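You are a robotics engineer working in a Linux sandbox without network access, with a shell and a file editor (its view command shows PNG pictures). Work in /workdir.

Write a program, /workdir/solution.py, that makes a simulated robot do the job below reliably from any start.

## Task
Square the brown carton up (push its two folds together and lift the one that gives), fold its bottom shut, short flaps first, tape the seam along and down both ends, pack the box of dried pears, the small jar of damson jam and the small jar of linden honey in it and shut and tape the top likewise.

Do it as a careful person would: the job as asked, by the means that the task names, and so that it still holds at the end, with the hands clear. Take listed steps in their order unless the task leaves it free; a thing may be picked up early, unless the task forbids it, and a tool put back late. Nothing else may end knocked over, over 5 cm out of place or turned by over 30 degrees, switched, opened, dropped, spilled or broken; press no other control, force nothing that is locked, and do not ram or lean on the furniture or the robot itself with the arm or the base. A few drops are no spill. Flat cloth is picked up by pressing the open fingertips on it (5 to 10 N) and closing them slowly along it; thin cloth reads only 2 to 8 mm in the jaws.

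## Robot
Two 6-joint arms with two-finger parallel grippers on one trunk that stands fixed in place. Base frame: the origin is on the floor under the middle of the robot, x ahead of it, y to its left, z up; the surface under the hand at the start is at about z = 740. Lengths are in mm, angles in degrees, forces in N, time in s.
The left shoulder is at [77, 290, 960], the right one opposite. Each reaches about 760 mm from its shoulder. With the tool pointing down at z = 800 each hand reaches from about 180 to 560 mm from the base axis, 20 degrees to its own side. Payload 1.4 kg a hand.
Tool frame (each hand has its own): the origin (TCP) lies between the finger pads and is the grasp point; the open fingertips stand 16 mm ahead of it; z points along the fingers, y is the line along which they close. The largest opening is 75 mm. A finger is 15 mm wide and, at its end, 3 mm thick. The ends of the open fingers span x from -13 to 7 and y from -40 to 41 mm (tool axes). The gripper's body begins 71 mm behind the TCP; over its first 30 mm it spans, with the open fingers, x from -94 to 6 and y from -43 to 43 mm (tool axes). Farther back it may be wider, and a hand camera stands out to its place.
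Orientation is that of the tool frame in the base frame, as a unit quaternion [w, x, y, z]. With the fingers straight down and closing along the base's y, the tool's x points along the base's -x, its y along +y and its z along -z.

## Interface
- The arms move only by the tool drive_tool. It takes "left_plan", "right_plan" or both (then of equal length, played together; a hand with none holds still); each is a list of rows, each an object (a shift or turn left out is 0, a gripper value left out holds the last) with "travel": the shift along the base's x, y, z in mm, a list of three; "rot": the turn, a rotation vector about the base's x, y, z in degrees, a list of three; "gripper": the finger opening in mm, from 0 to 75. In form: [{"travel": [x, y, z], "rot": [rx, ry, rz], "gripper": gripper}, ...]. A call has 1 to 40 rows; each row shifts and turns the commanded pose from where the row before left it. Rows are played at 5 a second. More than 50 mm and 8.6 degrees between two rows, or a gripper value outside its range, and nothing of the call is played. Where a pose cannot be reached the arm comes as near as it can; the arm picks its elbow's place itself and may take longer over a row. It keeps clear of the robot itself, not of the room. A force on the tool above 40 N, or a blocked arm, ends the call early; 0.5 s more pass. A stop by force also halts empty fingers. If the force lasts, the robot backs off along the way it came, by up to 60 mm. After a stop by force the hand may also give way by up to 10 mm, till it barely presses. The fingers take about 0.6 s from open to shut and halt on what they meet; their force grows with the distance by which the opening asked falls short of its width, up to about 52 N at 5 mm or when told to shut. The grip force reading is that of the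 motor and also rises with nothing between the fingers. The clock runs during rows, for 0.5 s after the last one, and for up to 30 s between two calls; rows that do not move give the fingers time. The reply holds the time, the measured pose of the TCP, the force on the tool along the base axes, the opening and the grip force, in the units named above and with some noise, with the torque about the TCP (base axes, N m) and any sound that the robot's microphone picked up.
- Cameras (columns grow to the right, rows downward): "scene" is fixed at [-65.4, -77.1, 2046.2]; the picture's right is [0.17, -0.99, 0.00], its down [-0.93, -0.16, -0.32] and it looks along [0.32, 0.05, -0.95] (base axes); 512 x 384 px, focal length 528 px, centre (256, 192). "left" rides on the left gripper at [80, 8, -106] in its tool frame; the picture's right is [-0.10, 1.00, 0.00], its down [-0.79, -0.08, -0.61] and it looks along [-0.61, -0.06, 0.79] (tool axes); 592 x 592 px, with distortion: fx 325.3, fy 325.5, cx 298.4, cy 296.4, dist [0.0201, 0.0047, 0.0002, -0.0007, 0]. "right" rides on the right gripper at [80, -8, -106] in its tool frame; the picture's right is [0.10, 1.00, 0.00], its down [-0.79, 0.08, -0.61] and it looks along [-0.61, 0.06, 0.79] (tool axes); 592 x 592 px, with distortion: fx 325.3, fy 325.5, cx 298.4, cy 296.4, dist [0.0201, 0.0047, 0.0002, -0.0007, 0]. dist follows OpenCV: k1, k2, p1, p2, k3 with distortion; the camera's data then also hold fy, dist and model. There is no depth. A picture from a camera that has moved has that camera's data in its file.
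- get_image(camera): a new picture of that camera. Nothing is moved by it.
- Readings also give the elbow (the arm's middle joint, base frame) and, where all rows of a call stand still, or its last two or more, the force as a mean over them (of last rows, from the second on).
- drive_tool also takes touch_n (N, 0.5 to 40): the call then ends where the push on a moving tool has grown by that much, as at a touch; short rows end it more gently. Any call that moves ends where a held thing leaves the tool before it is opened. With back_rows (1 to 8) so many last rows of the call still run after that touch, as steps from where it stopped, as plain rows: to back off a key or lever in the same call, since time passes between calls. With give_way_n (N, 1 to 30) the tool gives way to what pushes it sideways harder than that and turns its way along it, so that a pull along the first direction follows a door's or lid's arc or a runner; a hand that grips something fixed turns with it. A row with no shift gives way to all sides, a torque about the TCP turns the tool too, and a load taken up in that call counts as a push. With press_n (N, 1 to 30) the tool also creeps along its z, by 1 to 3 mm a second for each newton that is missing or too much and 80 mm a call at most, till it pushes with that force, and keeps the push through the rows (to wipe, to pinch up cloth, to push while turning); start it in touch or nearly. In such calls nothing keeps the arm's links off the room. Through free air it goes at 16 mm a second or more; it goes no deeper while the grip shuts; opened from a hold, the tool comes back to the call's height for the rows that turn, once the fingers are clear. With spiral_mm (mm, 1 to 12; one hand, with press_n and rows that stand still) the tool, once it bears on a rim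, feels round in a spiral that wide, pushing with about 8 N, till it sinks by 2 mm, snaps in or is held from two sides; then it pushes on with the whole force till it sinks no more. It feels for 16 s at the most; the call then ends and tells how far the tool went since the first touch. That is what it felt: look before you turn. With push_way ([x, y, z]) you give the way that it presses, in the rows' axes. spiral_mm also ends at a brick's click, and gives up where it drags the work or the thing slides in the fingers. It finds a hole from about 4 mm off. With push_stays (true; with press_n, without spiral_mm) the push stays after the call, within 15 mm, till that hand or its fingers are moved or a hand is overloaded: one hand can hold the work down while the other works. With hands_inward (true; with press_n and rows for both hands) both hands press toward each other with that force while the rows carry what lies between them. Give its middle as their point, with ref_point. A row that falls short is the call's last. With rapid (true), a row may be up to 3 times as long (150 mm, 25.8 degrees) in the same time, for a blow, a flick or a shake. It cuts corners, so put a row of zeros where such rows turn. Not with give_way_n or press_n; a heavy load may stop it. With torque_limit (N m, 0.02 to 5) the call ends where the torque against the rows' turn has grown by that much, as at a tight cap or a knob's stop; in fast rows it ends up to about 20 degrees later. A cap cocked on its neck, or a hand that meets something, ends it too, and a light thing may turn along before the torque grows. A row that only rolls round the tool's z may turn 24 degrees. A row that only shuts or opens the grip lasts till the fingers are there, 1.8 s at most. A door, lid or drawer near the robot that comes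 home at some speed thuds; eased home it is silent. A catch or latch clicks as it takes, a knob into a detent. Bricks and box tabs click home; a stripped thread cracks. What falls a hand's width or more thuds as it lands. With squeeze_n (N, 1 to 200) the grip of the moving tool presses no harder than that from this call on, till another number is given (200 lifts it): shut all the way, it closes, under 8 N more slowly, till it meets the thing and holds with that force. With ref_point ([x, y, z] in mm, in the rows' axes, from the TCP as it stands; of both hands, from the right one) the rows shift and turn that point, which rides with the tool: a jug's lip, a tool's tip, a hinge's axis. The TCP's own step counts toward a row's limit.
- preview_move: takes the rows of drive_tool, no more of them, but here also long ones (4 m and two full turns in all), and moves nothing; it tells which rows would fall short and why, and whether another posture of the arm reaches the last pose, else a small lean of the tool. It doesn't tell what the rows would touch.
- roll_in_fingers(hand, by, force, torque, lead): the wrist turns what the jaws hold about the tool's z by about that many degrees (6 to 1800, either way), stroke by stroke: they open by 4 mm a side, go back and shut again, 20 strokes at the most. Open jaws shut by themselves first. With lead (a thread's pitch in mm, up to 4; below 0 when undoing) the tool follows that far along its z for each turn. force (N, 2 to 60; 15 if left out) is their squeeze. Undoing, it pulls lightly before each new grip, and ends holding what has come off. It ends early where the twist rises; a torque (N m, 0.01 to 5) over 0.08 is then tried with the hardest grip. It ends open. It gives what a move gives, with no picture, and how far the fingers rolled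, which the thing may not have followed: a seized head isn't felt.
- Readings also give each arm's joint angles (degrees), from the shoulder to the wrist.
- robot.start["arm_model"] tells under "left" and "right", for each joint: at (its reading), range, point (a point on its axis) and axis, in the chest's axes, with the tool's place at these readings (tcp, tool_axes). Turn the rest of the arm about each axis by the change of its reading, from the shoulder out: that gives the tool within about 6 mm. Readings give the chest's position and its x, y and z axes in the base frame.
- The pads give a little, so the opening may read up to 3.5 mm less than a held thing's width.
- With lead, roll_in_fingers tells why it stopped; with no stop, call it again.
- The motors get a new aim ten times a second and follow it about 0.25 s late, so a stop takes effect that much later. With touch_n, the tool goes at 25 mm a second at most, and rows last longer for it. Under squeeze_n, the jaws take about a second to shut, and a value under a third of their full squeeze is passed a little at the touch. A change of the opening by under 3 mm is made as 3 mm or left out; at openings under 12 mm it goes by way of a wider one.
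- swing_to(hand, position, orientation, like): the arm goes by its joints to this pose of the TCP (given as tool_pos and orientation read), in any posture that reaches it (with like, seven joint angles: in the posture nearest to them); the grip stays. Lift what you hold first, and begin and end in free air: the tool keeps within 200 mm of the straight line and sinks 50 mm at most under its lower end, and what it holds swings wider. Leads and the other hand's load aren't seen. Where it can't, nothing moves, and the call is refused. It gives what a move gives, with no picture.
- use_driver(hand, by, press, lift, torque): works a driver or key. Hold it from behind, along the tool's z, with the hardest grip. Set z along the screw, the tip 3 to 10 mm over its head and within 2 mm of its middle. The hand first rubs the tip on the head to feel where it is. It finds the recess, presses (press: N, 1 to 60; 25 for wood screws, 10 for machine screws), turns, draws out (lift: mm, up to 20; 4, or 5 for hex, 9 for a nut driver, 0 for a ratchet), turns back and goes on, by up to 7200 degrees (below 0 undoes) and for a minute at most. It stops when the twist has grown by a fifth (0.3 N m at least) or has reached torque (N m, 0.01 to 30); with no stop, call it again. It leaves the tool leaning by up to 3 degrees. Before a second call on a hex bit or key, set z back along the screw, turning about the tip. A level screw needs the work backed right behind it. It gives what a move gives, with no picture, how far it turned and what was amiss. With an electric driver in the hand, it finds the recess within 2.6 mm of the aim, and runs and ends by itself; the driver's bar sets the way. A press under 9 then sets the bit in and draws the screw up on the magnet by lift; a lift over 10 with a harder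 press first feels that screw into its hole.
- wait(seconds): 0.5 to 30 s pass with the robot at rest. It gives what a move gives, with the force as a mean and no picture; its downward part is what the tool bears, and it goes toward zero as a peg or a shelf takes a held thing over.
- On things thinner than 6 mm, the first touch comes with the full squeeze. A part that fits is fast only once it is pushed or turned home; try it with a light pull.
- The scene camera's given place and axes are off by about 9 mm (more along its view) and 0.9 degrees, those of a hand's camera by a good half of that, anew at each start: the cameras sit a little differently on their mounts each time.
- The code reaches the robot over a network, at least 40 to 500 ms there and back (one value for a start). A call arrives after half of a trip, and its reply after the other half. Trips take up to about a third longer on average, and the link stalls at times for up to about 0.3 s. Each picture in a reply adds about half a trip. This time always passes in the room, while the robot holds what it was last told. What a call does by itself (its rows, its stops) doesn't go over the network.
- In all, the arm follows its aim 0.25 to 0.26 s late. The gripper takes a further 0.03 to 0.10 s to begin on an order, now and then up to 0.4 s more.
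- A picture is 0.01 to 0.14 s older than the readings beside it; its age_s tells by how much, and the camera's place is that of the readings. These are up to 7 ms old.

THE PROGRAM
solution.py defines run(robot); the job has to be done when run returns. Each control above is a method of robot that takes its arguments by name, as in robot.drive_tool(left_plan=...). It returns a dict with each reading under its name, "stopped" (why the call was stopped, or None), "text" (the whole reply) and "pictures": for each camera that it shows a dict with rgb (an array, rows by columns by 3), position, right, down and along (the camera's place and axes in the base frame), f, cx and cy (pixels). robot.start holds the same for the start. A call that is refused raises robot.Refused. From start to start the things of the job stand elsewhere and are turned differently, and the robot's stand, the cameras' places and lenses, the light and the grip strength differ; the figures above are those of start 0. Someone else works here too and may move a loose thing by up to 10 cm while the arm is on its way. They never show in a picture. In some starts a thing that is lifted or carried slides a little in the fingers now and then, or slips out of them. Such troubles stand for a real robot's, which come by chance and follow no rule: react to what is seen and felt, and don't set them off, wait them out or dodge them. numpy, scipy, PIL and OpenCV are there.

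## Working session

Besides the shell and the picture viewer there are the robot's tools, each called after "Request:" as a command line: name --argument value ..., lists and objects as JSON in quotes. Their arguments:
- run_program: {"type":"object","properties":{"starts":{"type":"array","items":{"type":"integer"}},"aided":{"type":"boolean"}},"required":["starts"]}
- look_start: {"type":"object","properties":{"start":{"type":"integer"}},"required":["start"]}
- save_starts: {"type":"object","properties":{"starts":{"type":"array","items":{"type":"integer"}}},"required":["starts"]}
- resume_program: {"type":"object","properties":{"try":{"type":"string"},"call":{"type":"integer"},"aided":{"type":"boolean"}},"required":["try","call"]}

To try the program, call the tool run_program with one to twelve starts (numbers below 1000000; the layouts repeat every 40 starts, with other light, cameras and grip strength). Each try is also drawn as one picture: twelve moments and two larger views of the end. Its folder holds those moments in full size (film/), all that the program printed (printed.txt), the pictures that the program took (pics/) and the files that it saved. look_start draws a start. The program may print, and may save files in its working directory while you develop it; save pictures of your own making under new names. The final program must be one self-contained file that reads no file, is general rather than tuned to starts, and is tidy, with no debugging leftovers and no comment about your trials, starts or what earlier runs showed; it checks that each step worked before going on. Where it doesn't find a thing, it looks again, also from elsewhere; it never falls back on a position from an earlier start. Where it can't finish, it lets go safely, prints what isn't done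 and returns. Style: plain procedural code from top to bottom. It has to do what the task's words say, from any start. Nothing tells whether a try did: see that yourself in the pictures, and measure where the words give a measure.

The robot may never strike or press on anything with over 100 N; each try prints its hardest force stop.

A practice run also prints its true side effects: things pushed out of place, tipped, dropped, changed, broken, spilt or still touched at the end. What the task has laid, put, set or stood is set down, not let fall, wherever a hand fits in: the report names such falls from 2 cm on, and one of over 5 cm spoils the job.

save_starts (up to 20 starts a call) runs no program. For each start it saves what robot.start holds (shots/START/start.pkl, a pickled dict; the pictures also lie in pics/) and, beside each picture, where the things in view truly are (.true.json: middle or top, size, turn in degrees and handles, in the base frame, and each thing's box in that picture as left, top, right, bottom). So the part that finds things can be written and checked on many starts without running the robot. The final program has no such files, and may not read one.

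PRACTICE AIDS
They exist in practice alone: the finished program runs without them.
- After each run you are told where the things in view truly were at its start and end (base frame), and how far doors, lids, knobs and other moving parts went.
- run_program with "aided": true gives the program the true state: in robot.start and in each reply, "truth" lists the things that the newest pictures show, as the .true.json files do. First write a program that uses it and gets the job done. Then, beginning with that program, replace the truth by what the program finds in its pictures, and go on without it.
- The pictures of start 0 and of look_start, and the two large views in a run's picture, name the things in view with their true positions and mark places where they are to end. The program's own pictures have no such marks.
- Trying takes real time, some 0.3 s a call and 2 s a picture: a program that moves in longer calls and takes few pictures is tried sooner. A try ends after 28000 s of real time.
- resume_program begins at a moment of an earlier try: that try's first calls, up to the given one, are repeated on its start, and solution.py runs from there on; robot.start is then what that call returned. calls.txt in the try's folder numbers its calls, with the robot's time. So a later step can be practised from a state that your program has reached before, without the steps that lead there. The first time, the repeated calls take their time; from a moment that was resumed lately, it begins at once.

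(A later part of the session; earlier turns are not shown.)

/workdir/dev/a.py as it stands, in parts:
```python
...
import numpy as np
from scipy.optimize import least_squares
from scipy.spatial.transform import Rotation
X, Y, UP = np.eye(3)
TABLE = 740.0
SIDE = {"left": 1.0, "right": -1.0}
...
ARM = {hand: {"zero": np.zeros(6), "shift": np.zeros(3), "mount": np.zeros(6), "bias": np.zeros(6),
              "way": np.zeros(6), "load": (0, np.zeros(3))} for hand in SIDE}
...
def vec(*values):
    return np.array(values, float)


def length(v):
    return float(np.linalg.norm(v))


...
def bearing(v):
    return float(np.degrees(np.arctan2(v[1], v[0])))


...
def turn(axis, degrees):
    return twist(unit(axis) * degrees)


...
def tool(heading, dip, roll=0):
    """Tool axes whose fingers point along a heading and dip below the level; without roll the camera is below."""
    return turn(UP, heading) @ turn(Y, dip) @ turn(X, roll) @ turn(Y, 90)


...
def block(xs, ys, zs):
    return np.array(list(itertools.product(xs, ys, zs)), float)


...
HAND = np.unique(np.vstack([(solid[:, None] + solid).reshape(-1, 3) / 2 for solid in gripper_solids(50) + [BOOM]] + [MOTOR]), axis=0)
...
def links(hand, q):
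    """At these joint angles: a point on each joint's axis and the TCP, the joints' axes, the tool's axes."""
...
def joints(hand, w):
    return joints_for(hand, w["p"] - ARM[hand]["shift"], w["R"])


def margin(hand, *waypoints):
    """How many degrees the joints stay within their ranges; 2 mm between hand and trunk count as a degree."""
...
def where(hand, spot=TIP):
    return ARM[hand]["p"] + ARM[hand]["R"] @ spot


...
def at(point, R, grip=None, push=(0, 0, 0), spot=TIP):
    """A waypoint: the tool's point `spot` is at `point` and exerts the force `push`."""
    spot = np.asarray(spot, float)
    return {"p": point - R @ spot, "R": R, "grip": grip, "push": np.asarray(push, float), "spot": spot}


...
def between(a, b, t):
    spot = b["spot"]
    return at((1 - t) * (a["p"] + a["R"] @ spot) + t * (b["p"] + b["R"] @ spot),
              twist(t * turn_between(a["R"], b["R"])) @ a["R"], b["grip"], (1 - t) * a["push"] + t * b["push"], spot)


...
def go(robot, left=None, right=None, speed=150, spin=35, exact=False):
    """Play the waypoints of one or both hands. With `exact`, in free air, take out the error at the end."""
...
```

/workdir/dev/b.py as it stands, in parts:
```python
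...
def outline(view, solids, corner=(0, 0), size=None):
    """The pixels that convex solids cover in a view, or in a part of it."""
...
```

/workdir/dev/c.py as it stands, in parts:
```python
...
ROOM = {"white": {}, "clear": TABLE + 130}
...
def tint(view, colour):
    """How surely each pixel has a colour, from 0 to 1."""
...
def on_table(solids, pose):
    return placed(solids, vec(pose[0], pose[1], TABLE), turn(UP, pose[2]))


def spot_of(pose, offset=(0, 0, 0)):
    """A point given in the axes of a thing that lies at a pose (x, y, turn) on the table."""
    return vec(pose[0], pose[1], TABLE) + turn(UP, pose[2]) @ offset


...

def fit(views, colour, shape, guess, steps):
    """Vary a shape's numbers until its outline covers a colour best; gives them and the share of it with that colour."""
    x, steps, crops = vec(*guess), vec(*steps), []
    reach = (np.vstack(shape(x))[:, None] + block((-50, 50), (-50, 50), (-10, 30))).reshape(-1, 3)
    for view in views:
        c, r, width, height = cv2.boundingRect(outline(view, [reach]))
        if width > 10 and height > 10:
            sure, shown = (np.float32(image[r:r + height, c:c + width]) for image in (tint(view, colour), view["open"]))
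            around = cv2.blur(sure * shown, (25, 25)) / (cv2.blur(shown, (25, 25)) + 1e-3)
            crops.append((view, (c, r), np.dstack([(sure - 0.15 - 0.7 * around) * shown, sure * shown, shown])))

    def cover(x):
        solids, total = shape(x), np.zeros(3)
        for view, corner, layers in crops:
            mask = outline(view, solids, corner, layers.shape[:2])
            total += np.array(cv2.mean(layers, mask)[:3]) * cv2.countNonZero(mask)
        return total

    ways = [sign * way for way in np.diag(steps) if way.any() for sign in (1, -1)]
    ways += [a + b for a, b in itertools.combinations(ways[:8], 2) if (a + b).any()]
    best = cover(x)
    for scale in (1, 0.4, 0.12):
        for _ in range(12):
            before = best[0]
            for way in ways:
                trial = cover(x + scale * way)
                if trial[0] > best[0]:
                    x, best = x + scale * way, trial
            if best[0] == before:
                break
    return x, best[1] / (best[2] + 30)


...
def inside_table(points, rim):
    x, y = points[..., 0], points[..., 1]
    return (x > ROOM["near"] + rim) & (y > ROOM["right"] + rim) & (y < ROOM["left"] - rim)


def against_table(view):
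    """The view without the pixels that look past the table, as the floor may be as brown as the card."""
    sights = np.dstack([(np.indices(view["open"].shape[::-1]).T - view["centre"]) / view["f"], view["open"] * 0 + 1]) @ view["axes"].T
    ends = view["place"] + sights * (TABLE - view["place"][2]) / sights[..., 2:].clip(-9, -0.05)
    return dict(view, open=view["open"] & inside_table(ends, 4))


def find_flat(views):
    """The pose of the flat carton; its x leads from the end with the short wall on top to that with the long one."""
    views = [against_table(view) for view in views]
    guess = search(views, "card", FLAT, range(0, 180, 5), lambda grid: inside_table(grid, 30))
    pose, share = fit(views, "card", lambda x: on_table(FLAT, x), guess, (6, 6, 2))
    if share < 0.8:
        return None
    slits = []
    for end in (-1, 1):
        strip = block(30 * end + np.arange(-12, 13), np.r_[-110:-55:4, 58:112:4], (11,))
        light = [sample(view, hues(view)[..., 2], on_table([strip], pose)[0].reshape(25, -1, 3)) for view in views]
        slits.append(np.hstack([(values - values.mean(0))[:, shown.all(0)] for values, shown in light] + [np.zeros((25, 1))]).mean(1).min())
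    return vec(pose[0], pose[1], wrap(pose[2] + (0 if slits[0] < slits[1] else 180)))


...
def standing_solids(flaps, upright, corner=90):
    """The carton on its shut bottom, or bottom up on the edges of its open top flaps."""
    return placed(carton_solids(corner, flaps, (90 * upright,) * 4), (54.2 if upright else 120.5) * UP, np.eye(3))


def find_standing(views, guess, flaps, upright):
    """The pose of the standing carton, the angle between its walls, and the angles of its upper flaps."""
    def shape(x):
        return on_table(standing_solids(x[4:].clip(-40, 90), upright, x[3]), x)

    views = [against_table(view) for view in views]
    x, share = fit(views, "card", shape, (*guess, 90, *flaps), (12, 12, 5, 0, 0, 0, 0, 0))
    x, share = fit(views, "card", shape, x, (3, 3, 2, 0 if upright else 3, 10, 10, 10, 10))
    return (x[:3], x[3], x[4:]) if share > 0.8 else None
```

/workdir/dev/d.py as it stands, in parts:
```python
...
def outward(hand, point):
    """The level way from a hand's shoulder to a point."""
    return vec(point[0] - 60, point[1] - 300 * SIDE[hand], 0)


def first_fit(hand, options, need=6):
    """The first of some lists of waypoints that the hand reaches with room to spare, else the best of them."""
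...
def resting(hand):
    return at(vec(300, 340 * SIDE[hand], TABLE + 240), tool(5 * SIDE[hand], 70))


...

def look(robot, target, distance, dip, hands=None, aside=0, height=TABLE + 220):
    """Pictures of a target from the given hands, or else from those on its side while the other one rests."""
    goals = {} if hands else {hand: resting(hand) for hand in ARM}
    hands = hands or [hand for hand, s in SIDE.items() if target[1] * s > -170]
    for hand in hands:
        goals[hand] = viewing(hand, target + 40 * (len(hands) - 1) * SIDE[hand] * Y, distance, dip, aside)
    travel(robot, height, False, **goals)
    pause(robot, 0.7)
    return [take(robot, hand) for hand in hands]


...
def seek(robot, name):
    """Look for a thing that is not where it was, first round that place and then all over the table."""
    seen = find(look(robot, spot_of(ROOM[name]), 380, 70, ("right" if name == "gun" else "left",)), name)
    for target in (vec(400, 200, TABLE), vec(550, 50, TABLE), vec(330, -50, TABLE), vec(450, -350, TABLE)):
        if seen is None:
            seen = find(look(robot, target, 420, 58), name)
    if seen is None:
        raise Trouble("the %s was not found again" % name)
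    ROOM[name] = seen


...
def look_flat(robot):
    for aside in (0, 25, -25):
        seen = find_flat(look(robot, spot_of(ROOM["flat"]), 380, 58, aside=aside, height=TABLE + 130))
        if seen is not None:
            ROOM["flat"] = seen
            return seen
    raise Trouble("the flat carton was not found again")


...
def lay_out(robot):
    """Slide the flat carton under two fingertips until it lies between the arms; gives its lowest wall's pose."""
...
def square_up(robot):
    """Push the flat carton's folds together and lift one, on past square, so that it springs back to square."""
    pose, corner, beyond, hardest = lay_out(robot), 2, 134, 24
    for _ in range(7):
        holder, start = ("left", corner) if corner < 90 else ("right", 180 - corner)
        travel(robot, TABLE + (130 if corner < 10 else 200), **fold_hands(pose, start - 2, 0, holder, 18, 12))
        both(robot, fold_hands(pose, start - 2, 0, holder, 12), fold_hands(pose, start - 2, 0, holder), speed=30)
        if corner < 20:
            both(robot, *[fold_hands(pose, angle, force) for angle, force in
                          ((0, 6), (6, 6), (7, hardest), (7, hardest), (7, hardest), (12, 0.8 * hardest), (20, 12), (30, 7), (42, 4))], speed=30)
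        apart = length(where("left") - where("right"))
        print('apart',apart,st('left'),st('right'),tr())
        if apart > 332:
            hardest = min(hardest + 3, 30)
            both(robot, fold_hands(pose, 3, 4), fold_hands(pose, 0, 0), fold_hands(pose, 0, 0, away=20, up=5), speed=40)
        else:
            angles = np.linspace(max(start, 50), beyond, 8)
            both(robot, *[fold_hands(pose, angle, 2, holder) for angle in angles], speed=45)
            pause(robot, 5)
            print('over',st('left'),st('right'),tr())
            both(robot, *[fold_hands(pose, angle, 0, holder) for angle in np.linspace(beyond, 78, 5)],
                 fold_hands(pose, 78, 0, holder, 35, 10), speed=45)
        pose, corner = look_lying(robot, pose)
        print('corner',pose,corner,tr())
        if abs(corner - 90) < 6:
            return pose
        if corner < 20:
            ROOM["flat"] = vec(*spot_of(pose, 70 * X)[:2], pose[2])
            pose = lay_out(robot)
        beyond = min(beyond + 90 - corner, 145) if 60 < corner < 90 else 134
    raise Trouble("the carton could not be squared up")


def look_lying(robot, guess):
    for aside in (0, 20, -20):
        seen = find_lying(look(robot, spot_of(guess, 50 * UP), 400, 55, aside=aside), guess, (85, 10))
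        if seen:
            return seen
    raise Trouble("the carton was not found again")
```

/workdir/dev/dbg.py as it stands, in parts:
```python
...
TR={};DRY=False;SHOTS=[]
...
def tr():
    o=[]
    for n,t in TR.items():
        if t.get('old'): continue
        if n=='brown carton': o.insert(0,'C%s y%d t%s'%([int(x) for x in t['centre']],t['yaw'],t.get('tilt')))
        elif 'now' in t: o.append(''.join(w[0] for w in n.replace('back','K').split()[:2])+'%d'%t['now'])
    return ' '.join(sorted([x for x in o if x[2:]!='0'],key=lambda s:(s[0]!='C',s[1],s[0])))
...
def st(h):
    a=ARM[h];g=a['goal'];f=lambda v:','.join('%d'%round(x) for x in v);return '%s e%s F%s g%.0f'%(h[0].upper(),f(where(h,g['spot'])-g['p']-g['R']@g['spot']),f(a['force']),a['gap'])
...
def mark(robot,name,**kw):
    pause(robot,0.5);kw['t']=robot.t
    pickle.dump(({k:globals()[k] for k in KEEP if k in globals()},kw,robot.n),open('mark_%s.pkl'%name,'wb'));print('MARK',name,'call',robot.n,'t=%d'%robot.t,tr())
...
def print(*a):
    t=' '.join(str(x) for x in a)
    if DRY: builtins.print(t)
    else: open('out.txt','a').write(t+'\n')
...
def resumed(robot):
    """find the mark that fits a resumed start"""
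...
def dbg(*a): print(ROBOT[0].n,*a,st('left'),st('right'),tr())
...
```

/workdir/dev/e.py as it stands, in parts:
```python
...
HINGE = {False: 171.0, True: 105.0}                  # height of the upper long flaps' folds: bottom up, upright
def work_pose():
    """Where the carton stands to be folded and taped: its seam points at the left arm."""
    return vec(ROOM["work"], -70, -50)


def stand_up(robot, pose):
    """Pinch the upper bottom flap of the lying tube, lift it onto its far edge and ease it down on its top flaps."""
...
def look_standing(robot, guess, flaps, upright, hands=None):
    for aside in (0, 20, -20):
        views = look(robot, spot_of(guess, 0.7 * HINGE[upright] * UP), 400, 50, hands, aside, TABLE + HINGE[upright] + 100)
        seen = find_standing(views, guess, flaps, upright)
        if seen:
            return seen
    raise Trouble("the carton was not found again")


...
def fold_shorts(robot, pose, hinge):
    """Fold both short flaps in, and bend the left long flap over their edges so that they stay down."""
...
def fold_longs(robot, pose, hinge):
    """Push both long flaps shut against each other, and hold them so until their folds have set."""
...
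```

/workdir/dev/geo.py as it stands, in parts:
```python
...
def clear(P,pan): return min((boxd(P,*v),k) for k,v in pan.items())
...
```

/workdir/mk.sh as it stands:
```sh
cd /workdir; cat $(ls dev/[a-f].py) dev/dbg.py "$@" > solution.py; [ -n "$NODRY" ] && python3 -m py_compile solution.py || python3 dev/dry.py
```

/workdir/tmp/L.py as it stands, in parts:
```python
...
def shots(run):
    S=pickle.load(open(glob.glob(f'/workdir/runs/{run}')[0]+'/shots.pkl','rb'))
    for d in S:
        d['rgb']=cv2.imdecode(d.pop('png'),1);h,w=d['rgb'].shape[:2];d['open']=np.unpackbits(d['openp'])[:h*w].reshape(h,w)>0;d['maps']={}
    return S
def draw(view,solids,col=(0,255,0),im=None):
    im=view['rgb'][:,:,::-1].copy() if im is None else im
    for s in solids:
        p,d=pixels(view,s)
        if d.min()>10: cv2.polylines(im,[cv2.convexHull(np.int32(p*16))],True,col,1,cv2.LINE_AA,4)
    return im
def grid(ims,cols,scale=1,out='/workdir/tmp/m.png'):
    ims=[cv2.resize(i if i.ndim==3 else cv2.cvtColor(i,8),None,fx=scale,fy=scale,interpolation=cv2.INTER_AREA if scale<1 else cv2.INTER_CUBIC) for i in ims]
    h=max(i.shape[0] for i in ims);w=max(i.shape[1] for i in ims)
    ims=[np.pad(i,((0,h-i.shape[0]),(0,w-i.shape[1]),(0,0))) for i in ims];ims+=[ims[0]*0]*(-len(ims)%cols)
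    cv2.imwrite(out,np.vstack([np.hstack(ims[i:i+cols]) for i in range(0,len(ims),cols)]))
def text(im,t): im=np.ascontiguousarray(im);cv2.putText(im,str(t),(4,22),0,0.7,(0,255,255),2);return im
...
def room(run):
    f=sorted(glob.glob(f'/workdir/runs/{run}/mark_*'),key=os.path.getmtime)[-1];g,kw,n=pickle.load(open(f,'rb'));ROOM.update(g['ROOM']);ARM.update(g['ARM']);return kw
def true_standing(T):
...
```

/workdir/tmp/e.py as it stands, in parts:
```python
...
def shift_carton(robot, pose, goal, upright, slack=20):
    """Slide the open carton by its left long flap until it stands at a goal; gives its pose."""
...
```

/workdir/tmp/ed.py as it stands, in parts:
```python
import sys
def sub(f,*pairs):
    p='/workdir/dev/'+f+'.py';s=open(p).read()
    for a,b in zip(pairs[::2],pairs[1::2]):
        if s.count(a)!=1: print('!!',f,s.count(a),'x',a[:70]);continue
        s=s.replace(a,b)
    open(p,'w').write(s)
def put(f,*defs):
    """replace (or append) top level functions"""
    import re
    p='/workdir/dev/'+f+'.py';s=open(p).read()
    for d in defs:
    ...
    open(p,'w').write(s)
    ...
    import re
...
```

View /workdir/tmp/m.png

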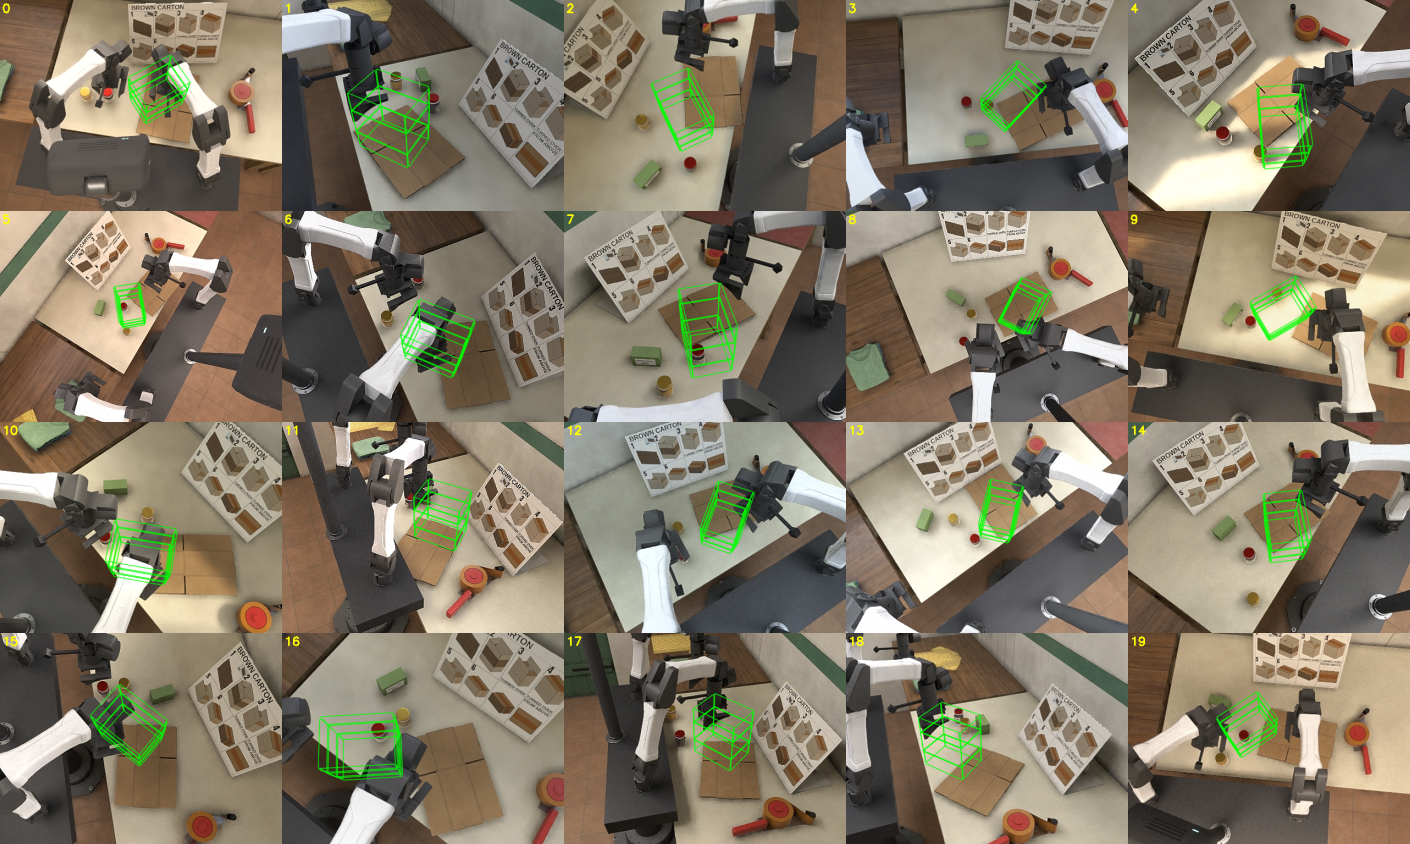

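```bash
cd /workdir/tmp && python3 - <<'E'
from ed import *
put('c','''
def fit(views, colour, shape, guess, steps):
    """Vary a shape's numbers until its outline covers a colour best; gives them and the share of it with that colour."""
    x, crops = vec(*guess), []
    reach = (np.vstack(shape(x))[:, None] + block((-50, 50), (-50, 50), (-10, 30))).reshape(-1, 3)
    for view in views:
        c, r, width, height = cv2.boundingRect(outline(view, [reach]))
        if width > 10 and height > 10:
            sure, shown = (np.float32(image[r:r + height, c:c + width]) for image in (tint(view, colour), view["open"]))
            around = cv2.blur(sure * shown, (25, 25)) / (cv2.blur(shown, (25, 25)) + 1e-3)
            crops.append((view, (c, r), np.dstack([(sure - 0.15 - 0.7 * around) * shown, sure * shown, shown])))

    def cover(x):
        solids, total = shape(x), np.zeros(3)
        for view, corner, layers in crops:
            mask = outline(view, solids, corner, layers.shape[:2])
            total += np.array(cv2.mean(layers, mask)[:3]) * cv2.countNonZero(mask)
        return total

    ways = np.diag(steps)[np.flatnonzero(steps)]
    for scale in (1.5, -1, 0.5):
        simplex = scale * np.eye(len(ways) + 1, len(ways), -1)
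        x = x + minimize(lambda y: -cover(x + y @ ways)[0], simplex[0], method="Nelder-Mead",
                         options={"initial_simplex": simplex, "xatol": 0.05, "fatol": np.inf, "maxfev": 400}).x @ ways
    best = cover(x)
    return x, best[1] / (best[2] + 30)
''','''
def against_table(view):
    """The view without the pixels that look past the table at the floor, which may be as brown as the card."""
    sights = np.dstack([(np.indices(view["open"].shape[::-1]).T - view["centre"]) / view["f"], view["open"] * 0 + 1]) @ view["axes"].T
    ends = view["place"] + sights * (TABLE - view["place"][2]) / sights[..., 2:].clip(-9, -0.05)
    return dict(view, open=view["open"] & (inside_table(ends, 4) | (sights[..., 2] > LIM)))
''')
sub('a','import least_squares','import least_squares, minimize')
E
cat > t21.py <<'E'
from L import *
import L
room('054_start4');S=shots('054_start4');print(len(S))
for k in (0,2):
  V=S[k:k+2];T=V[0]['truth'];tp=true_standing(T);print('true',*tp)
  for lim in (9,-0.4,-9):
    L.LIM=lim
    for g in ((0,0,0),(15,15,8),(-15,10,-8)):
      t=time.time();vs=[against_table(v) for v in V]
      sh=lambda x:on_table(standing_solids(x[4:],False,x[3]),x)
      x,s=fit(vs,'card',sh,(*(tp[0]+g),85,0,0,0,0),(10,10,5,5,0,0,0,0));print(lim,x[:3]-tp[0],round(x[3]-tp[1],1),round(s,2),'%.1fs'%(time.time()-t),end=' | ')
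    print()
E
python3 t21.py
```

```text
6
true [418.5 -62.  -50. ] 81.03221023846726 [ 0.3 -0.   0.8  0. ] False
9 [4.8 1.1 1.3] -5.0 0.98 0.5s | 9 [5.5 2.4 2.5] -4.7 0.98 0.4s | 9 [4.8 1.  1.2] -5.1 0.98 0.3s | 
-0.4 [3.4 1.3 0.9] -4.4 0.98 0.3s | -0.4 [3.7 1.1 1. ] -4.7 0.98 0.8s | -0.4 [3.9 1.5 1.3] -4.5 0.98 0.3s | 
-9 [3.9 1.5 1.3] -4.4 0.98 0.3s | -9 [3.3 1.9 1.4] -4.2 0.98 0.4s | -9 [2.9 1.6 1.1] -4.2 0.98 0.3s | 
true [445. -86. -50.] 80.14138555207533 [ 0.3 -0.   0.6  0. ] False
9 [7.  1.  3.9] -4.4 0.99 0.3s | 9 [ 1.6 19.2 15.2] 15.3 0.95 0.2s | 9 [7.2 0.9 3.7] -4.5 0.99 0.2s | 
-0.4 [5.8 1.2 3.5] -4.0 0.98 0.2s | -0.4 [-0.4 18.4 14.3] 14.2 0.94 0.2s | -0.4 [6.  0.5 2.9] -4.0 0.98 0.2s | 
-9 [3.4 0.2 1.8] -4.0 0.98 0.3s | -9 [ 0.6 19.  14.7] 14.4 0.95 0.2s | -9 [3.9 0.7 2.2] -4.0 0.98 0.3s | 
```

```bash
cd /workdir/tmp && cat > t22.py <<'E'
from L import *
tg=vec(410,-70,865)
for hand in ARM:
  for dist in (380,450):
    print(hand,dist,'radial',round(bearing(outward(hand,tg))))
    for el in (40,50,60,70,80):
        o=[]
        for az in range(-90,91,20):
            b=max((margin(hand,at(tg,tool(az,el,sp)@turn(Y,25),spot=vec(80,0,-106)+dist*turn(Y,-25)@UP))-abs(sp)/30,sp) for sp in range(-120,121,15))
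            o.append('%d:%d/%d'%(az,b[0]+abs(b[1])/30,b[1]) if b[0]>2 else '%d:-'%az)
        print('  el',el,*o)
E
python3 t22.py
```

```text
left 380 radial -47
  el 40 -90:26/30 -70:43/60 -50:47/75 -30:48/-60 -10:35/-45 10:16/-30 30:- 50:- 70:- 90:-
  el 50 -90:24/45 -70:33/60 -50:42/-105 -30:40/-75 -10:24/-45 10:10/-45 30:- 50:- 70:- 90:-
  el 60 -90:18/60 -70:26/75 -50:30/105 -30:26/-90 -10:19/-60 10:7/-45 30:- 50:- 70:- 90:-
  el 70 -90:6/75 -70:17/90 -50:21/-120 -30:13/-90 -10:13/-75 10:5/-60 30:- 50:- 70:- 90:-
  el 80 -90:- -70:- -50:- -30:- -10:- 10:- 30:- 50:- 70:- 90:-
left 450 radial -47
  el 40 -90:15/45 -70:36/60 -50:37/90 -30:41/-75 -10:26/-45 10:- 30:- 50:- 70:- 90:-
  el 50 -90:10/45 -70:28/75 -50:34/-120 -30:26/-75 -10:19/-60 10:3/-45 30:- 50:- 70:- 90:-
  el 60 -90:6/60 -70:14/90 -50:21/-120 -30:19/-90 -10:9/-75 10:- 30:- 50:- 70:- 90:-
  el 70 -90:- -70:- -50:11/120 -30:9/-105 -10:- 10:- 30:- 50:- 70:- 90:-
  el 80 -90:- -70:- -50:- -30:- -10:- 10:- 30:- 50:- 70:- 90:-
right 380 radial 33
  el 40 -90:- -70:- -50:- -30:- -10:22/30 10:39/60 30:35/90 50:36/-60 70:29/-45 90:9/-30
  el 50 -90:- -70:- -50:- -30:7/30 -10:22/45 10:34/75 30:34/105 50:33/-90 70:23/-60 90:9/-30
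  el 60 -90:- -70:- -50:- -30:5/45 -10:18/60 10:22/75 30:27/-120 50:27/-90 70:19/-60 90:11/-45
  el 70 -90:- -70:- -50:- -30:- -10:7/60 10:18/90 30:18/120 50:14/-105 70:15/-75 90:5/-60
  el 80 -90:- -70:- -50:- -30:- -10:- 10:- 30:8/120 50:8/-105 70:- 90:-
right 450 radial 33
  el 40 -90:- -70:- -50:- -30:- -10:6/30 10:23/60 30:7/15 50:22/-75 70:15/-45 90:-
  el 50 -90:- -70:- -50:- -30:- -10:7/45 10:20/75 30:12/120 50:20/-90 70:14/-60 90:-
  el 60 -90:- -70:- -50:- -30:- -10:5/60 10:16/90 30:13/120 50:16/-105 70:8/-75 90:-
  el 70 -90:- -70:- -50:- -30:- -10:- 10:- 30:- 50:7/-105 70:- 90:-
  el 80 -90:- -70:- -50:- -30:- -10:- 10:- 30:- 50:- 70:- 90:-
```

```bash
cd /workdir/tmp && python3 - <<'E'
from ed import *
put('d','''
def viewing(hand, target, distance, slope, aside=0):
    """A waypoint from which the hand's camera looks down at a target; where the hand must roll, its fingers go outward."""
    heading, sight = bearing(outward(hand, target)) + aside, turn(Y, 20)
    return first_fit(hand, ([at(target, tool(heading, dip, -roll * SIDE[hand]) @ sight, 75, spot=vec(80, 0, -106) + far * sight[2])]
                            for dip in around(slope, 10, 85, 6) for roll in range(0, 106, 15)
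                            for far in (distance, distance + 50, distance - 50)))[0]
''')
sub('d','def look(robot, target, distance, dip,','def look(robot, target, distance, slope,','Y, distance, dip, aside)','Y, distance, slope, aside)',
 '380, 70, (','380, 55, (','420, 58), name','420, 43), name','380, 58, aside','380, 43, aside','400, 55, aside','400, 42, aside',
 "        print('apart',apart,st('left'),st('right'),tr())\n","","            print('over',st('left'),st('right'),tr())\n","",
 "if abs(corner - 90) < 6:","if 76 < corner < 100:","        beyond = min(beyond + 90 - corner, 145) if 60 < corner < 90 else 134\n","",
 "pose, corner, beyond, hardest = lay_out(robot), 2, 134, 24","pose, corner, hardest = lay_out(robot), 2, 24",
 "max(start, 50), beyond, 8","max(start, 50), 134, 8","np.linspace(beyond, 78, 5)","np.linspace(134, 78, 5)",
 '''        apart = length(where("left") - where("right"))
        if apart > 332:''','''        if length(where("left") - where("right")) > 332:''')
sub('c','> LIM','> -0.4')
E
cd ..; cat > dev/x1.py <<'E'
def main(robot):
    k=resumed(robot);pose=work_pose()
    for slope,aside in ((55,-25),(55,0),(55,25),(65,0),(45,-25),(45,25)):
        look(robot,spot_of(pose,125*UP),420,slope,None,aside,TABLE+271);dbg(slope,aside,ARM['left']['q'],ARM['right']['q'])
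E
M=u ./mk.sh dev/x1.py
```

```text
dry left [  6. -25.  65.  46.  43. -40.] [ 61.  24. 114.  82. 106.  67.] t=22
dry right [ -5. -38.  83.  59.  54. -46.] [ 40.   4. 120.  83. 101.  56.] t=22
```

Request:
resume_program --try "054_start4" --call 168 --aided true

```text
start 4: the program ran to its end; ended at 372 s after 24 calls; force stops 0; side effects: none; picture: runs/056_start4/film.png
truly, at the start (base frame, mm): brown carton middle [523.0, -143.0, 742.0], turned -105.0 degrees; box of dried pears middle [673.0, 13.0, 770.0], turned -91.0 degrees; brown carton inside top [480.0, -131.0, 813.0], turned -105.0 degrees; small jar of damson jam middle [579.0, 44.0, 776.0], turned 55.0 degrees; small jar of linden honey middle [430.0, 24.0, 776.0], turned -134.0 degrees; brown carton back bottom flap middle [404.0, -256.0, 751.0], turned to 0.0 degrees (shut 90.0, open 0.0); brown carton front bottom flap middle [440.0, -121.0, 742.0], turned to 0.0 degrees (shut 90.0, open 0.0); brown carton left bottom flap middle [451.0, -93.0, 748.0], turned to 0.0 degrees (shut 90.0, open 0.0); brown carton right bottom flap middle [400.0, -286.0, 744.0], turned to -0.0 degrees (shut 90.0, open 0.0); brown carton back wall middle [487.0, -278.0, 751.0], turned to 178.0 degrees (shut 90.0, open 0.0); brown carton left wall middle [531.0, -114.0, 748.0], turned to 2.0 degrees (shut 90.0, open 0.0); folded green t-shirt middle [527.0, 640.0, 771.0], turned -89.0 degrees; brown carton back top flap middle [571.0, -300.0, 751.0], turned to 0.0 degrees (shut 90.0, open 0.0); brown carton left top flap middle [611.0, -135.0, 748.0], turned to 0.0 degrees (shut 90.0, open 0.0); brown carton front top flap middle [607.0, -165.0, 742.0], turned to 0.0 degrees (shut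 90.0, open 0.0); folded blue t-shirt middle [530.0, 645.0, 750.0], turned -91.0 degrees
truly, at the end (base frame, mm): brown carton middle [357.0, -99.0, 861.0], turned -50.0 degrees; box of dried pears middle [469.0, 293.0, 770.0], turned -101.0 degrees; brown carton inside top [412.0, -53.0, 906.0], turned -50.0 degrees; small jar of damson jam middle [377.0, 249.0, 776.0], turned 72.0 degrees; brown carton front bottom flap middle [357.0, -99.0, 948.0], turned to 0.3 degrees (shut 90.0, open 0.0); brown carton left bottom flap middle [353.0, 16.0, 944.0], turned to 0.0 degrees (shut 90.0, open 0.0); brown carton right bottom flap middle [484.0, -140.0, 944.0], turned to -0.0 degrees (shut 90.0, open 0.0); brown carton left wall middle [353.0, 16.0, 861.0], turned to 80.5 degrees (shut 90.0, open 0.0); brown carton right wall middle [484.0, -140.0, 861.0], turned to 80.5 degrees (shut 90.0, open 0.0); brown carton back bottom flap middle [480.0, -25.0, 948.0], turned to 0.8 degrees (shut 90.0, open 0.0); brown carton front top flap middle [358.0, -98.0, 775.0], turned to 1.7 degrees (shut 90.0, open 0.0); brown carton back wall middle [480.0, -25.0, 861.0], turned to 99.5 degrees (shut 90.0, open 0.0); brown carton right top flap middle [484.0, -140.0, 779.0], turned to -0.0 degrees (shut 90.0, open 0.0); brown carton left top flap middle [353.0, 15.0, 779.0], turned to 1.4 degrees (shut 90.0, open 0.0); brown carton back top flap middle [480.0, -25.0, 775.0], turned to -0.0 degrees (shut 90.0, open 0.0)
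truly, parts that move: brown carton back bottom flap turns from 90 (shut) to 0 (open) degrees: 0 at the start, -4.7 to 1.2 on the way, 0.8 at the end; brown carton front bottom flap turns from 90 (shut) to 0 (open) degrees: 0 at the start, 0 to 0.3 on the way, 0.3 at the end; brown carton left bottom flap turns from 90 (shut) to 0 (open) degrees: 0 at the start, 0 to 0 on the way, 0 at the end; brown carton right bottom flap turns from 90 (shut) to 0 (open) degrees: -0 at the start, -0 to -0 on the way, -0 at the end; brown carton back wall turns from 90 (shut) to 0 (open) degrees: 178 at the start, 90.3 to 178 on the way, 99.5 at the end; brown carton left wall turns from 90 (shut) to 0 (open) degrees: 2 at the start, 2 to 89.7 on the way, 80.5 at the end; brown carton back top flap turns from 90 (shut) to 0 (open) degrees: 0 at the start, 0 to 0 on the way, -0 at the end; brown carton left top flap turns from 90 (shut) to 0 (open) degrees: 0 at the start, 0 to 1.4 on the way, 1.4 at the end
```

```bash
cd /workdir/tmp && cat > t21.py <<'E'
from L import *
room('054_start4');S=shots('056_start4');ims=[]
for k in range(0,12,2):
    V=S[k:k+2];T=V[1]['truth'];tp=true_standing(T)
    for g in ((0,0,0),(25,25,12),(-25,20,-12)):
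      t=time.time();vs=[against_table(v) for v in V]
      sh=lambda x:on_table(standing_solids(x[4:],False,x[3]),x)
      x,s=fit(vs,'card',sh,(*(tp[0]+g),85,0,0,0,0),(10,10,5,5,0,0,0,0));print(x[:3]-tp[0],round(x[3]-tp[1],1),round(s,2),end=' | ')
    print()
    for v in V: ims.append(text(draw(v,sh(vec(*tp[0],tp[1],0,0,0,0))),k//2))
grid(ims,4,0.55)
E
python3 t21.py
```

```text
[2.2 1.1 0.3] -1.4 0.96 | [2.6 1.1 0.2] -1.3 0.96 | [2.3 1.1 0.3] -1.6 0.96 | 
[1.7 1.5 1.2] -3.3 0.98 | [1.7 1.4 1. ] -3.5 0.98 | [1.7 1.4 1.2] -3.2 0.98 | 
[4.  0.6 0.7] -1.1 0.98 | [ 4.5 -0.2  0.8] -0.3 0.98 | [4.  0.5 0.7] -0.9 0.98 | 
[1.4 2.1 0.6] -3.9 0.97 | [1.1 2.3 0.8] -3.7 0.97 | [1.2 2.  0.7] -3.9 0.97 | 
[ 4.2  0.4 -0.6] -0.3 0.96 | [ 4.6  0.4 -1.6] 0.9 0.96 | [ 0.8 -1.9  1.1] -1.5 0.96 | 
[0.9 1.9 1.3] -3.4 0.98 | [ 0.9 -1.  12.2] 3.9 0.96 | [0.9 1.9 1.3] -3.3 0.98 | 
```

View /workdir/tmp/m.png

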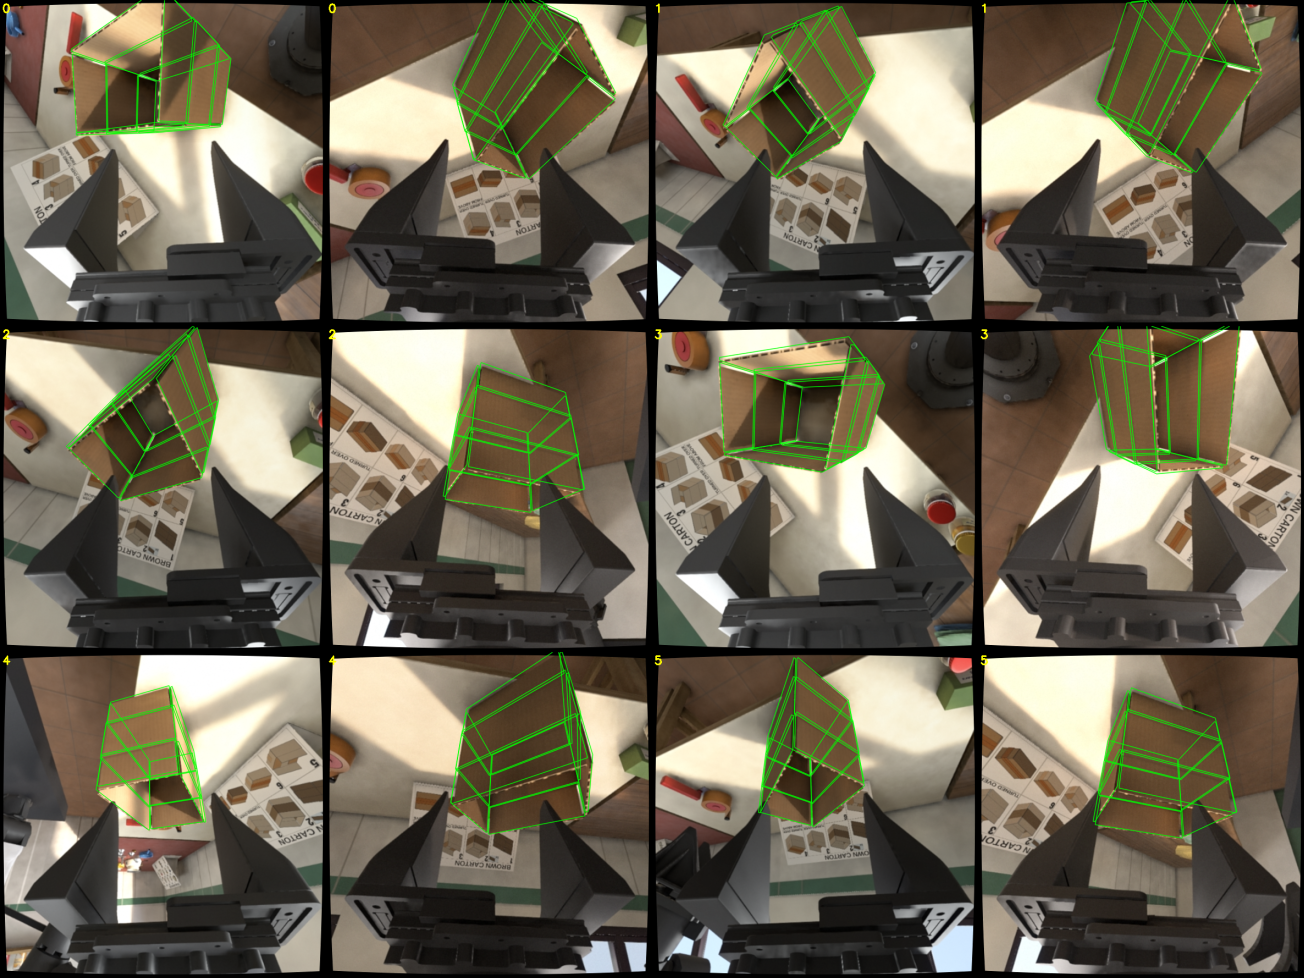

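```bash
cd /workdir/tmp && python3 - <<'E'
from ed import *
sub('d','turn(Y, 20)','turn(Y, 24)')
sub('e','for aside in (0, 20, -20):\n        views = look(robot, spot_of(guess, 0.7 * HINGE[upright] * UP), 400, 50,','for aside in (-20, 0, 20):\n        views = look(robot, spot_of(guess, 0.8 * HINGE[upright] * UP), 420, 56,',
'vec(ROOM["work"], -70, -50)','vec(ROOM["work"], -70, -54)')
sub('c','''(*guess, 90, *flaps), (12, 12, 5, 0, 0, 0, 0, 0))
    x, share = fit(views, "card", shape, x, (3, 3, 2, 0 if upright else 3, 10, 10, 10, 10))''','''(*guess, 90, *flaps), (12, 12, 5, shear, 0, 0, 0, 0))
    x, share = fit(views, "card", shape, x, (0, 0, 0, 0, 10, 10, 10, 10))
    x, share = fit(views, "card", shape, x, (3, 3, 2, shear, 0, 0, 0, 0))''',
'''    views = [against_table(view) for view in views]
    x, share = fit(views, "card", shape,''','''    views, shear = [against_table(view) for view in views], 0 if upright else 4
    x, share = fit(views, "card", shape,''')
E
cat > W.py <<'E'
# offline sweep: run steps against an ideal robot, record margins per go() call
from L import *
import L,traceback
from scipy.spatial import cKDTree
REC=[]
class Ideal:
    def __getattr__(s,n): return lambda **k: None
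def armpts(h,w):
    P=links(h,joints(h,w))[0];return np.vstack([np.linspace(P[i],P[i+1],8) for i in (2,3,4)])
def mygo(robot,left=None,right=None,**k):
    paths={h:[w] if isinstance(w,dict) else list(w) for h,w in(('left',left),('right',right)) if w}
    n=max(map(len,paths.values()));P={h:[ARM[h]['goal']]+paths.get(h,[]) for h in ARM};P={h:p+p[-1:]*(n+1-len(p)) for h,p in P.items()}
    m=np.full(5,999.)
    for i in range(n):
        for t in(0.33,0.67,1):
            w={h:between(P[h][i],P[h][i+1],t) for h in ARM};c={h:HAND@w[h]['R'].T+w[h]['p'] for h in ARM};a={h:armpts(h,w[h]) for h in ARM}
            d=lambda A,B:cKDTree(A).query(B)[0].min()
            al=np.vstack(list(c.values())+[L.EXTRA(w)]);al=al[(np.abs(al[:,1]+100)<350)&(al[:,2]<1040)]
            m=np.minimum(m,[margin('left',w['left']),margin('right',w['right']),d(c['left'],c['right']),min(d(a['left'],c['right'])-45,d(a['right'],c['left'])-45,d(a['left'],a['right'])-90),(ROOM['back']+0.65*(al[:,2]-TABLE)-al[:,0]).min() if len(al) else 999])
    for h in ARM: w=P[h][-1];ARM[h].update(goal=dict(w,grip=None),p=w['p'],R=w['R'],q=joints(h,w))
    f=[x for x in traceback.extract_stack() if '/dev/' in x.filename and x.name not in('both','travel','look','rest')];REC.append(('%s:%d'%(f[-1].name,f[-1].lineno) if f else '-',m));return 'rip snap'
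L.EXTRA=lambda w:np.zeros((0,3));L.go=mygo;L.pause=L.dbg=lambda *a:None;L.grip=lambda r,h,o,s=0:o;L.take=lambda r,c:None
def reset(work=405,back=700):
    ROOM.update(work=work,back=back,near=work-85,left=400,right=-800)
    for h in ARM: w=resting(h);ARM[h].update(goal=w,p=w['p'],R=w['R'],gap=75,q=joints(h,w))
def sweep(fn,cases,lim=(4,4,25,15,10)):
    R={}
    for c in cases:
        REC.clear()
        try: fn(*c)
        except Trouble as e: print(c,e)
        for k,m in REC: R.setdefault(k,[]).append((m,c))
    for k,v in R.items():
        M=np.array([m for m,c in v]);bad=['%s%s'%(n,v[M[:,i].argmin()][1]) for i,n in enumerate(('L','R','hh','arm','leaf')) if M[:,i].min()<lim[i]]
        print(k,M.min(0).round().astype(int),*bad)
E
cat > t23.py <<'E'
from W import *
def f(work,dx,dy,da,h):
    reset(work,work+165);p=work_pose()+(dx,dy,da);r=Ideal()
    look(r,spot_of(p,0.8*h*UP),420,56,None,-20,TABLE+h+100);fold_shorts(r,p,h);look(r,spot_of(p,0.8*h*UP),420,56,None,-20,TABLE+h+100);fold_longs(r,p,h)
sweep(f,[(w,dx,dy,da,h) for w,dx in((362,-12),(362,12),(425,15)) for dy in(-20,20) for da in(-7,7) for h in(171,105)])
E
python3 t23.py
```

```text
- [  4   6  81 118 128] L(362, -12, 20, 7, 105)
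fold_shorts:113 [  3   6  92 127 108] L(362, -12, -20, 7, 105)
fold_shorts:114 [  4   8  72 108  67] L(362, -12, -20, 7, 105)
fold_shorts:117 [  7   9  75 112  69]
fold_shorts:118 [  7   9  84 123  73]
fold_shorts:119 [ 21   9 116 187  73]
fold_shorts:121 [ 16   9 109 170  73]
fold_shorts:123 [ -3   9 109 155  73] L(362, -12, -20, 7, 105)
fold_shorts:126 [  1   9 105 156  73] L(362, -12, -20, 7, 105)
fold_shorts:129 [  4   2 169 234  76] L(362, -12, 20, 7, 105) R(425, 15, -20, 7, 171)
fold_longs:137 [-22  -7 121 152 151] L(425, 15, -20, -7, 171) R(362, -12, -20, -7, 105)
fold_longs:139 [-10  -7   3  48 156] L(425, 15, -20, -7, 171) R(362, -12, -20, -7, 105) hh(362, -12, -20, 7, 171)
fold_longs:142 [  5   9   6  50 170] hh(425, 15, 20, 7, 171)
```

```bash
cd /workdir/tmp && cat > t24.py <<'E'
from W import *
C=[(vec(x,-70+dy,-54+da),h) for x in(352,438) for dy in(-15,15) for da in(-6,6) for h in(171,105)]
def w(p,h,side,ang,o,s):
    F=turn(UP,p[2])@turn(X,side*ang);return at(spot_of(p,(s,70*side,h))+F@vec(0,8*side,52),tool(p[2]+o[0],*o[1:]))
for hand,side,angs,heads,s in(('left',1,(15,90),(0,-10,-20,-30),-25),('right',-1,(-20,90),(80,90,100,110),0)):
    r=sorted([(round(min(margin(hand,w(p,h,side,a,o,s)) for p,h in C for a in angs)),o) for o in itertools.product(heads,(25,33,42,50,58),(-60,-30,0,30,60))])[::-1]
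    print(hand,*r[:36])
E
python3 t24.py; cd ..; cat > dev/x.py <<'E'
def see(robot,pose,fl,up=False):
    pose,c,f=look_standing(robot,pose,fl,up);print('seen',pose,round(c),f,'true',*true_standing(TR));return pose
def main(robot):
    k=resumed(robot);pose=k['pose'];ROOM['work']=min(max(405,ROOM['near']+85),ROOM['back']-165);n=k['name']
    if n<='q':
        stand_up(robot,pose);dbg('stood');pose=work_pose()
    if n<='u':
        pose=see(robot,pose,(0,0,0,0))
        pose=shift_carton(robot,pose,work_pose(),False)
        fold_shorts(robot,pose,171)
        pose=see(robot,pose,(0,85,25,85));mark(robot,'v',pose=pose)
        return
    if n<='v':
        fold_longs(robot,pose,171)
        pose=see(robot,pose,(50,88,50,88));mark(robot,'w',pose=pose)
E
sed -n '/^def true_standing/,$p' tmp/L.py >> dev/dbg.py; M=u ./mk.sh dev/x.py
```

```text
left (44, (-20, 42, 30)) (43, (0, 50, 30)) (43, (0, 42, 30)) (43, (-10, 42, 30)) (39, (-10, 50, 30)) (38, (-20, 33, 0)) (37, (0, 58, 60)) (37, (-20, 42, 0)) (37, (-30, 33, 0)) (36, (-30, 33, 30)) (35, (-10, 42, 0)) (35, (-20, 33, 30)) (34, (0, 33, 30)) (34, (-10, 33, 30)) (34, (-10, 33, 0)) (34, (-30, 42, 30)) (33, (0, 50, 60)) (33, (-20, 50, 30)) (32, (-20, 25, 0)) (31, (-10, 50, 0)) (30, (0, 42, 60)) (30, (-30, 33, -30)) (30, (-30, 25, 30)) (30, (-30, 25, 0)) (29, (-10, 42, 60)) (29, (-10, 25, 0)) (29, (-30, 25, -30)) (28, (-20, 42, -30)) (28, (-20, 33, -30)) (28, (-20, 25, 30)) (28, (-20, 25, -30)) (27, (0, 33, 60)) (27, (0, 25, 30)) (27, (-10, 50, 60)) (27, (-10, 25, 30)) (27, (-30, 25, -60))
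right (19, (110, 58, -30)) (18, (110, 58, 60)) (17, (110, 58, -60)) (17, (100, 58, -30)) (17, (100, 58, -60)) (16, (100, 58, 60)) (16, (80, 58, 60)) (15, (110, 50, -30)) (15, (90, 58, 60)) (15, (90, 58, -60)) (14, (80, 58, -60)) (13, (110, 58, 30)) (13, (110, 58, 0)) (13, (100, 58, 30)) (13, (100, 50, -60)) (13, (90, 58, -30)) (13, (80, 58, -30)) (12, (110, 50, 60)) (12, (110, 50, -60)) (12, (100, 58, 0)) (12, (90, 58, 30)) (12, (90, 58, 0)) (10, (110, 42, -30)) (10, (90, 50, -60)) (10, (80, 58, 0)) (9, (100, 50, 60)) (9, (80, 58, 30)) (9, (80, 50, -60)) (8, (110, 42, -60)) (8, (100, 50, -30)) (8, (100, 42, -60)) (8, (80, 50, 60)) (7, (90, 50, 60)) (6, (110, 33, -30)) (6, (90, 42, -60)) (5, (80, 42, -60))
dry left [  4. -25.  77. -54.  42. -49.] [ 45.  20. 153.  79.  98.  46.] t=56
dry right [-14. -38.  65.  23.  32. -10.] [ 19.  47. 120.  81.  83.  47.] t=56
```

Request:
resume_program --try "054_start4" --call 168 --aided true

```text
start 4: the program ran to its end; ended at 399 s after 24 calls; force stops 0; side effects: none; picture: runs/057_start4/film.png
truly, at the start (base frame, mm): brown carton middle [523.0, -143.0, 742.0], turned -105.0 degrees; box of dried pears middle [673.0, 13.0, 770.0], turned -91.0 degrees; brown carton inside top [480.0, -131.0, 813.0], turned -105.0 degrees; small jar of damson jam middle [579.0, 44.0, 776.0], turned 55.0 degrees; small jar of linden honey middle [430.0, 24.0, 776.0], turned -134.0 degrees; brown carton back bottom flap middle [404.0, -256.0, 751.0], turned to 0.0 degrees (shut 90.0, open 0.0); brown carton front bottom flap middle [440.0, -121.0, 742.0], turned to 0.0 degrees (shut 90.0, open 0.0); brown carton left bottom flap middle [451.0, -93.0, 748.0], turned to 0.0 degrees (shut 90.0, open 0.0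); brown carton right bottom flap middle [400.0, -286.0, 744.0], turned to -0.0 degrees (shut 90.0, open 0.0); brown carton back wall middle [487.0, -278.0, 751.0], turned to 178.0 degrees (shut 90.0, open 0.0); brown carton left wall middle [531.0, -114.0, 748.0], turned to 2.0 degrees (shut 90.0, open 0.0); folded green t-shirt middle [527.0, 640.0, 771.0], turned -89.0 degrees; brown carton back top flap middle [571.0, -300.0, 751.0], turned to 0.0 degrees (shut 90.0, open 0.0); brown carton left top flap middle [611.0, -135.0, 748.0], turned to 0.0 degrees (shut 90.0, open 0.0); brown carton front top flap middle [607.0, -165.0, 742.0], turned to 0.0 degrees (shut 90.0, open 0.0); folded blue t-shirt middle [530.0, 645.0, 750.0], turned -91.0 degrees
truly, at the end (base frame, mm): brown carton middle [341.0, -70.0, 861.0], turned -49.0 degrees; box of dried pears middle [469.0, 293.0, 770.0], turned -101.0 degrees; brown carton inside top [395.0, -23.0, 906.0], turned -49.0 degrees; small jar of damson jam middle [377.0, 249.0, 776.0], turned 72.0 degrees; brown carton left bottom flap middle [339.0, 40.0, 944.0], turned to 1.8 degrees (shut 90.0, open 0.0); brown carton front bottom flap middle [340.0, -71.0, 948.0], turned to -1.4 degrees (shut 90.0, open 0.0); brown carton back bottom flap middle [470.0, -2.0, 948.0], turned to -3.9 degrees (shut 90.0, open 0.0); brown carton right bottom flap middle [470.0, -113.0, 944.0], turned to 1.2 degrees (shut 90.0, open 0.0); brown carton left wall middle [338.0, 41.0, 861.0], turned to 76.5 degrees (shut 90.0, open 0.0); brown carton back wall middle [468.0, -3.0, 861.0], turned to 103.5 degrees (shut 90.0, open 0.0); brown carton right wall middle [471.0, -114.0, 861.0], turned to 76.5 degrees (shut 90.0, open 0.0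); brown carton left top flap middle [339.0, 40.0, 779.0], turned to 1.3 degrees (shut 90.0, open 0.0); brown carton front top flap middle [342.0, -70.0, 775.0], turned to 1.3 degrees (shut 90.0, open 0.0); brown carton back top flap middle [468.0, -3.0, 775.0], turned to 0.3 degrees (shut 90.0, open 0.0); brown carton right top flap middle [471.0, -114.0, 779.0], turned to -0.0 degrees (shut 90.0, open 0.0)
truly, parts that move: brown carton back bottom flap turns from 90 (shut) to 0 (open) degrees: 0 at the start, -9.1 to 0.8 on the way, -3.9 at the end; brown carton front bottom flap turns from 90 (shut) to 0 (open) degrees: 0 at the start, -6.2 to 0.3 on the way, -1.4 at the end; brown carton left bottom flap turns from 90 (shut) to 0 (open) degrees: 0 at the start, 0 to 15.3 on the way, 1.8 at the end; brown carton right bottom flap turns from 90 (shut) to 0 (open) degrees: -0 at the start, -0 to 1.4 on the way, 1.2 at the end; brown carton back wall turns from 90 (shut) to 0 (open) degrees: 178 at the start, 99.5 to 178 on the way, 103.5 at the end; brown carton left wall turns from 90 (shut) to 0 (open) degrees: 2 at the start, 2 to 80.5 on the way, 76.5 at the end; brown carton back top flap turns from 90 (shut) to 0 (open) degrees: 0 at the start, -3.5 to 0.3 on the way, 0.3 at the end; brown carton left top flap turns from 90 (shut) to 0 (open) degrees: 0 at the start, -1.4 to 4.6 on the way, 1.3 at the end
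```

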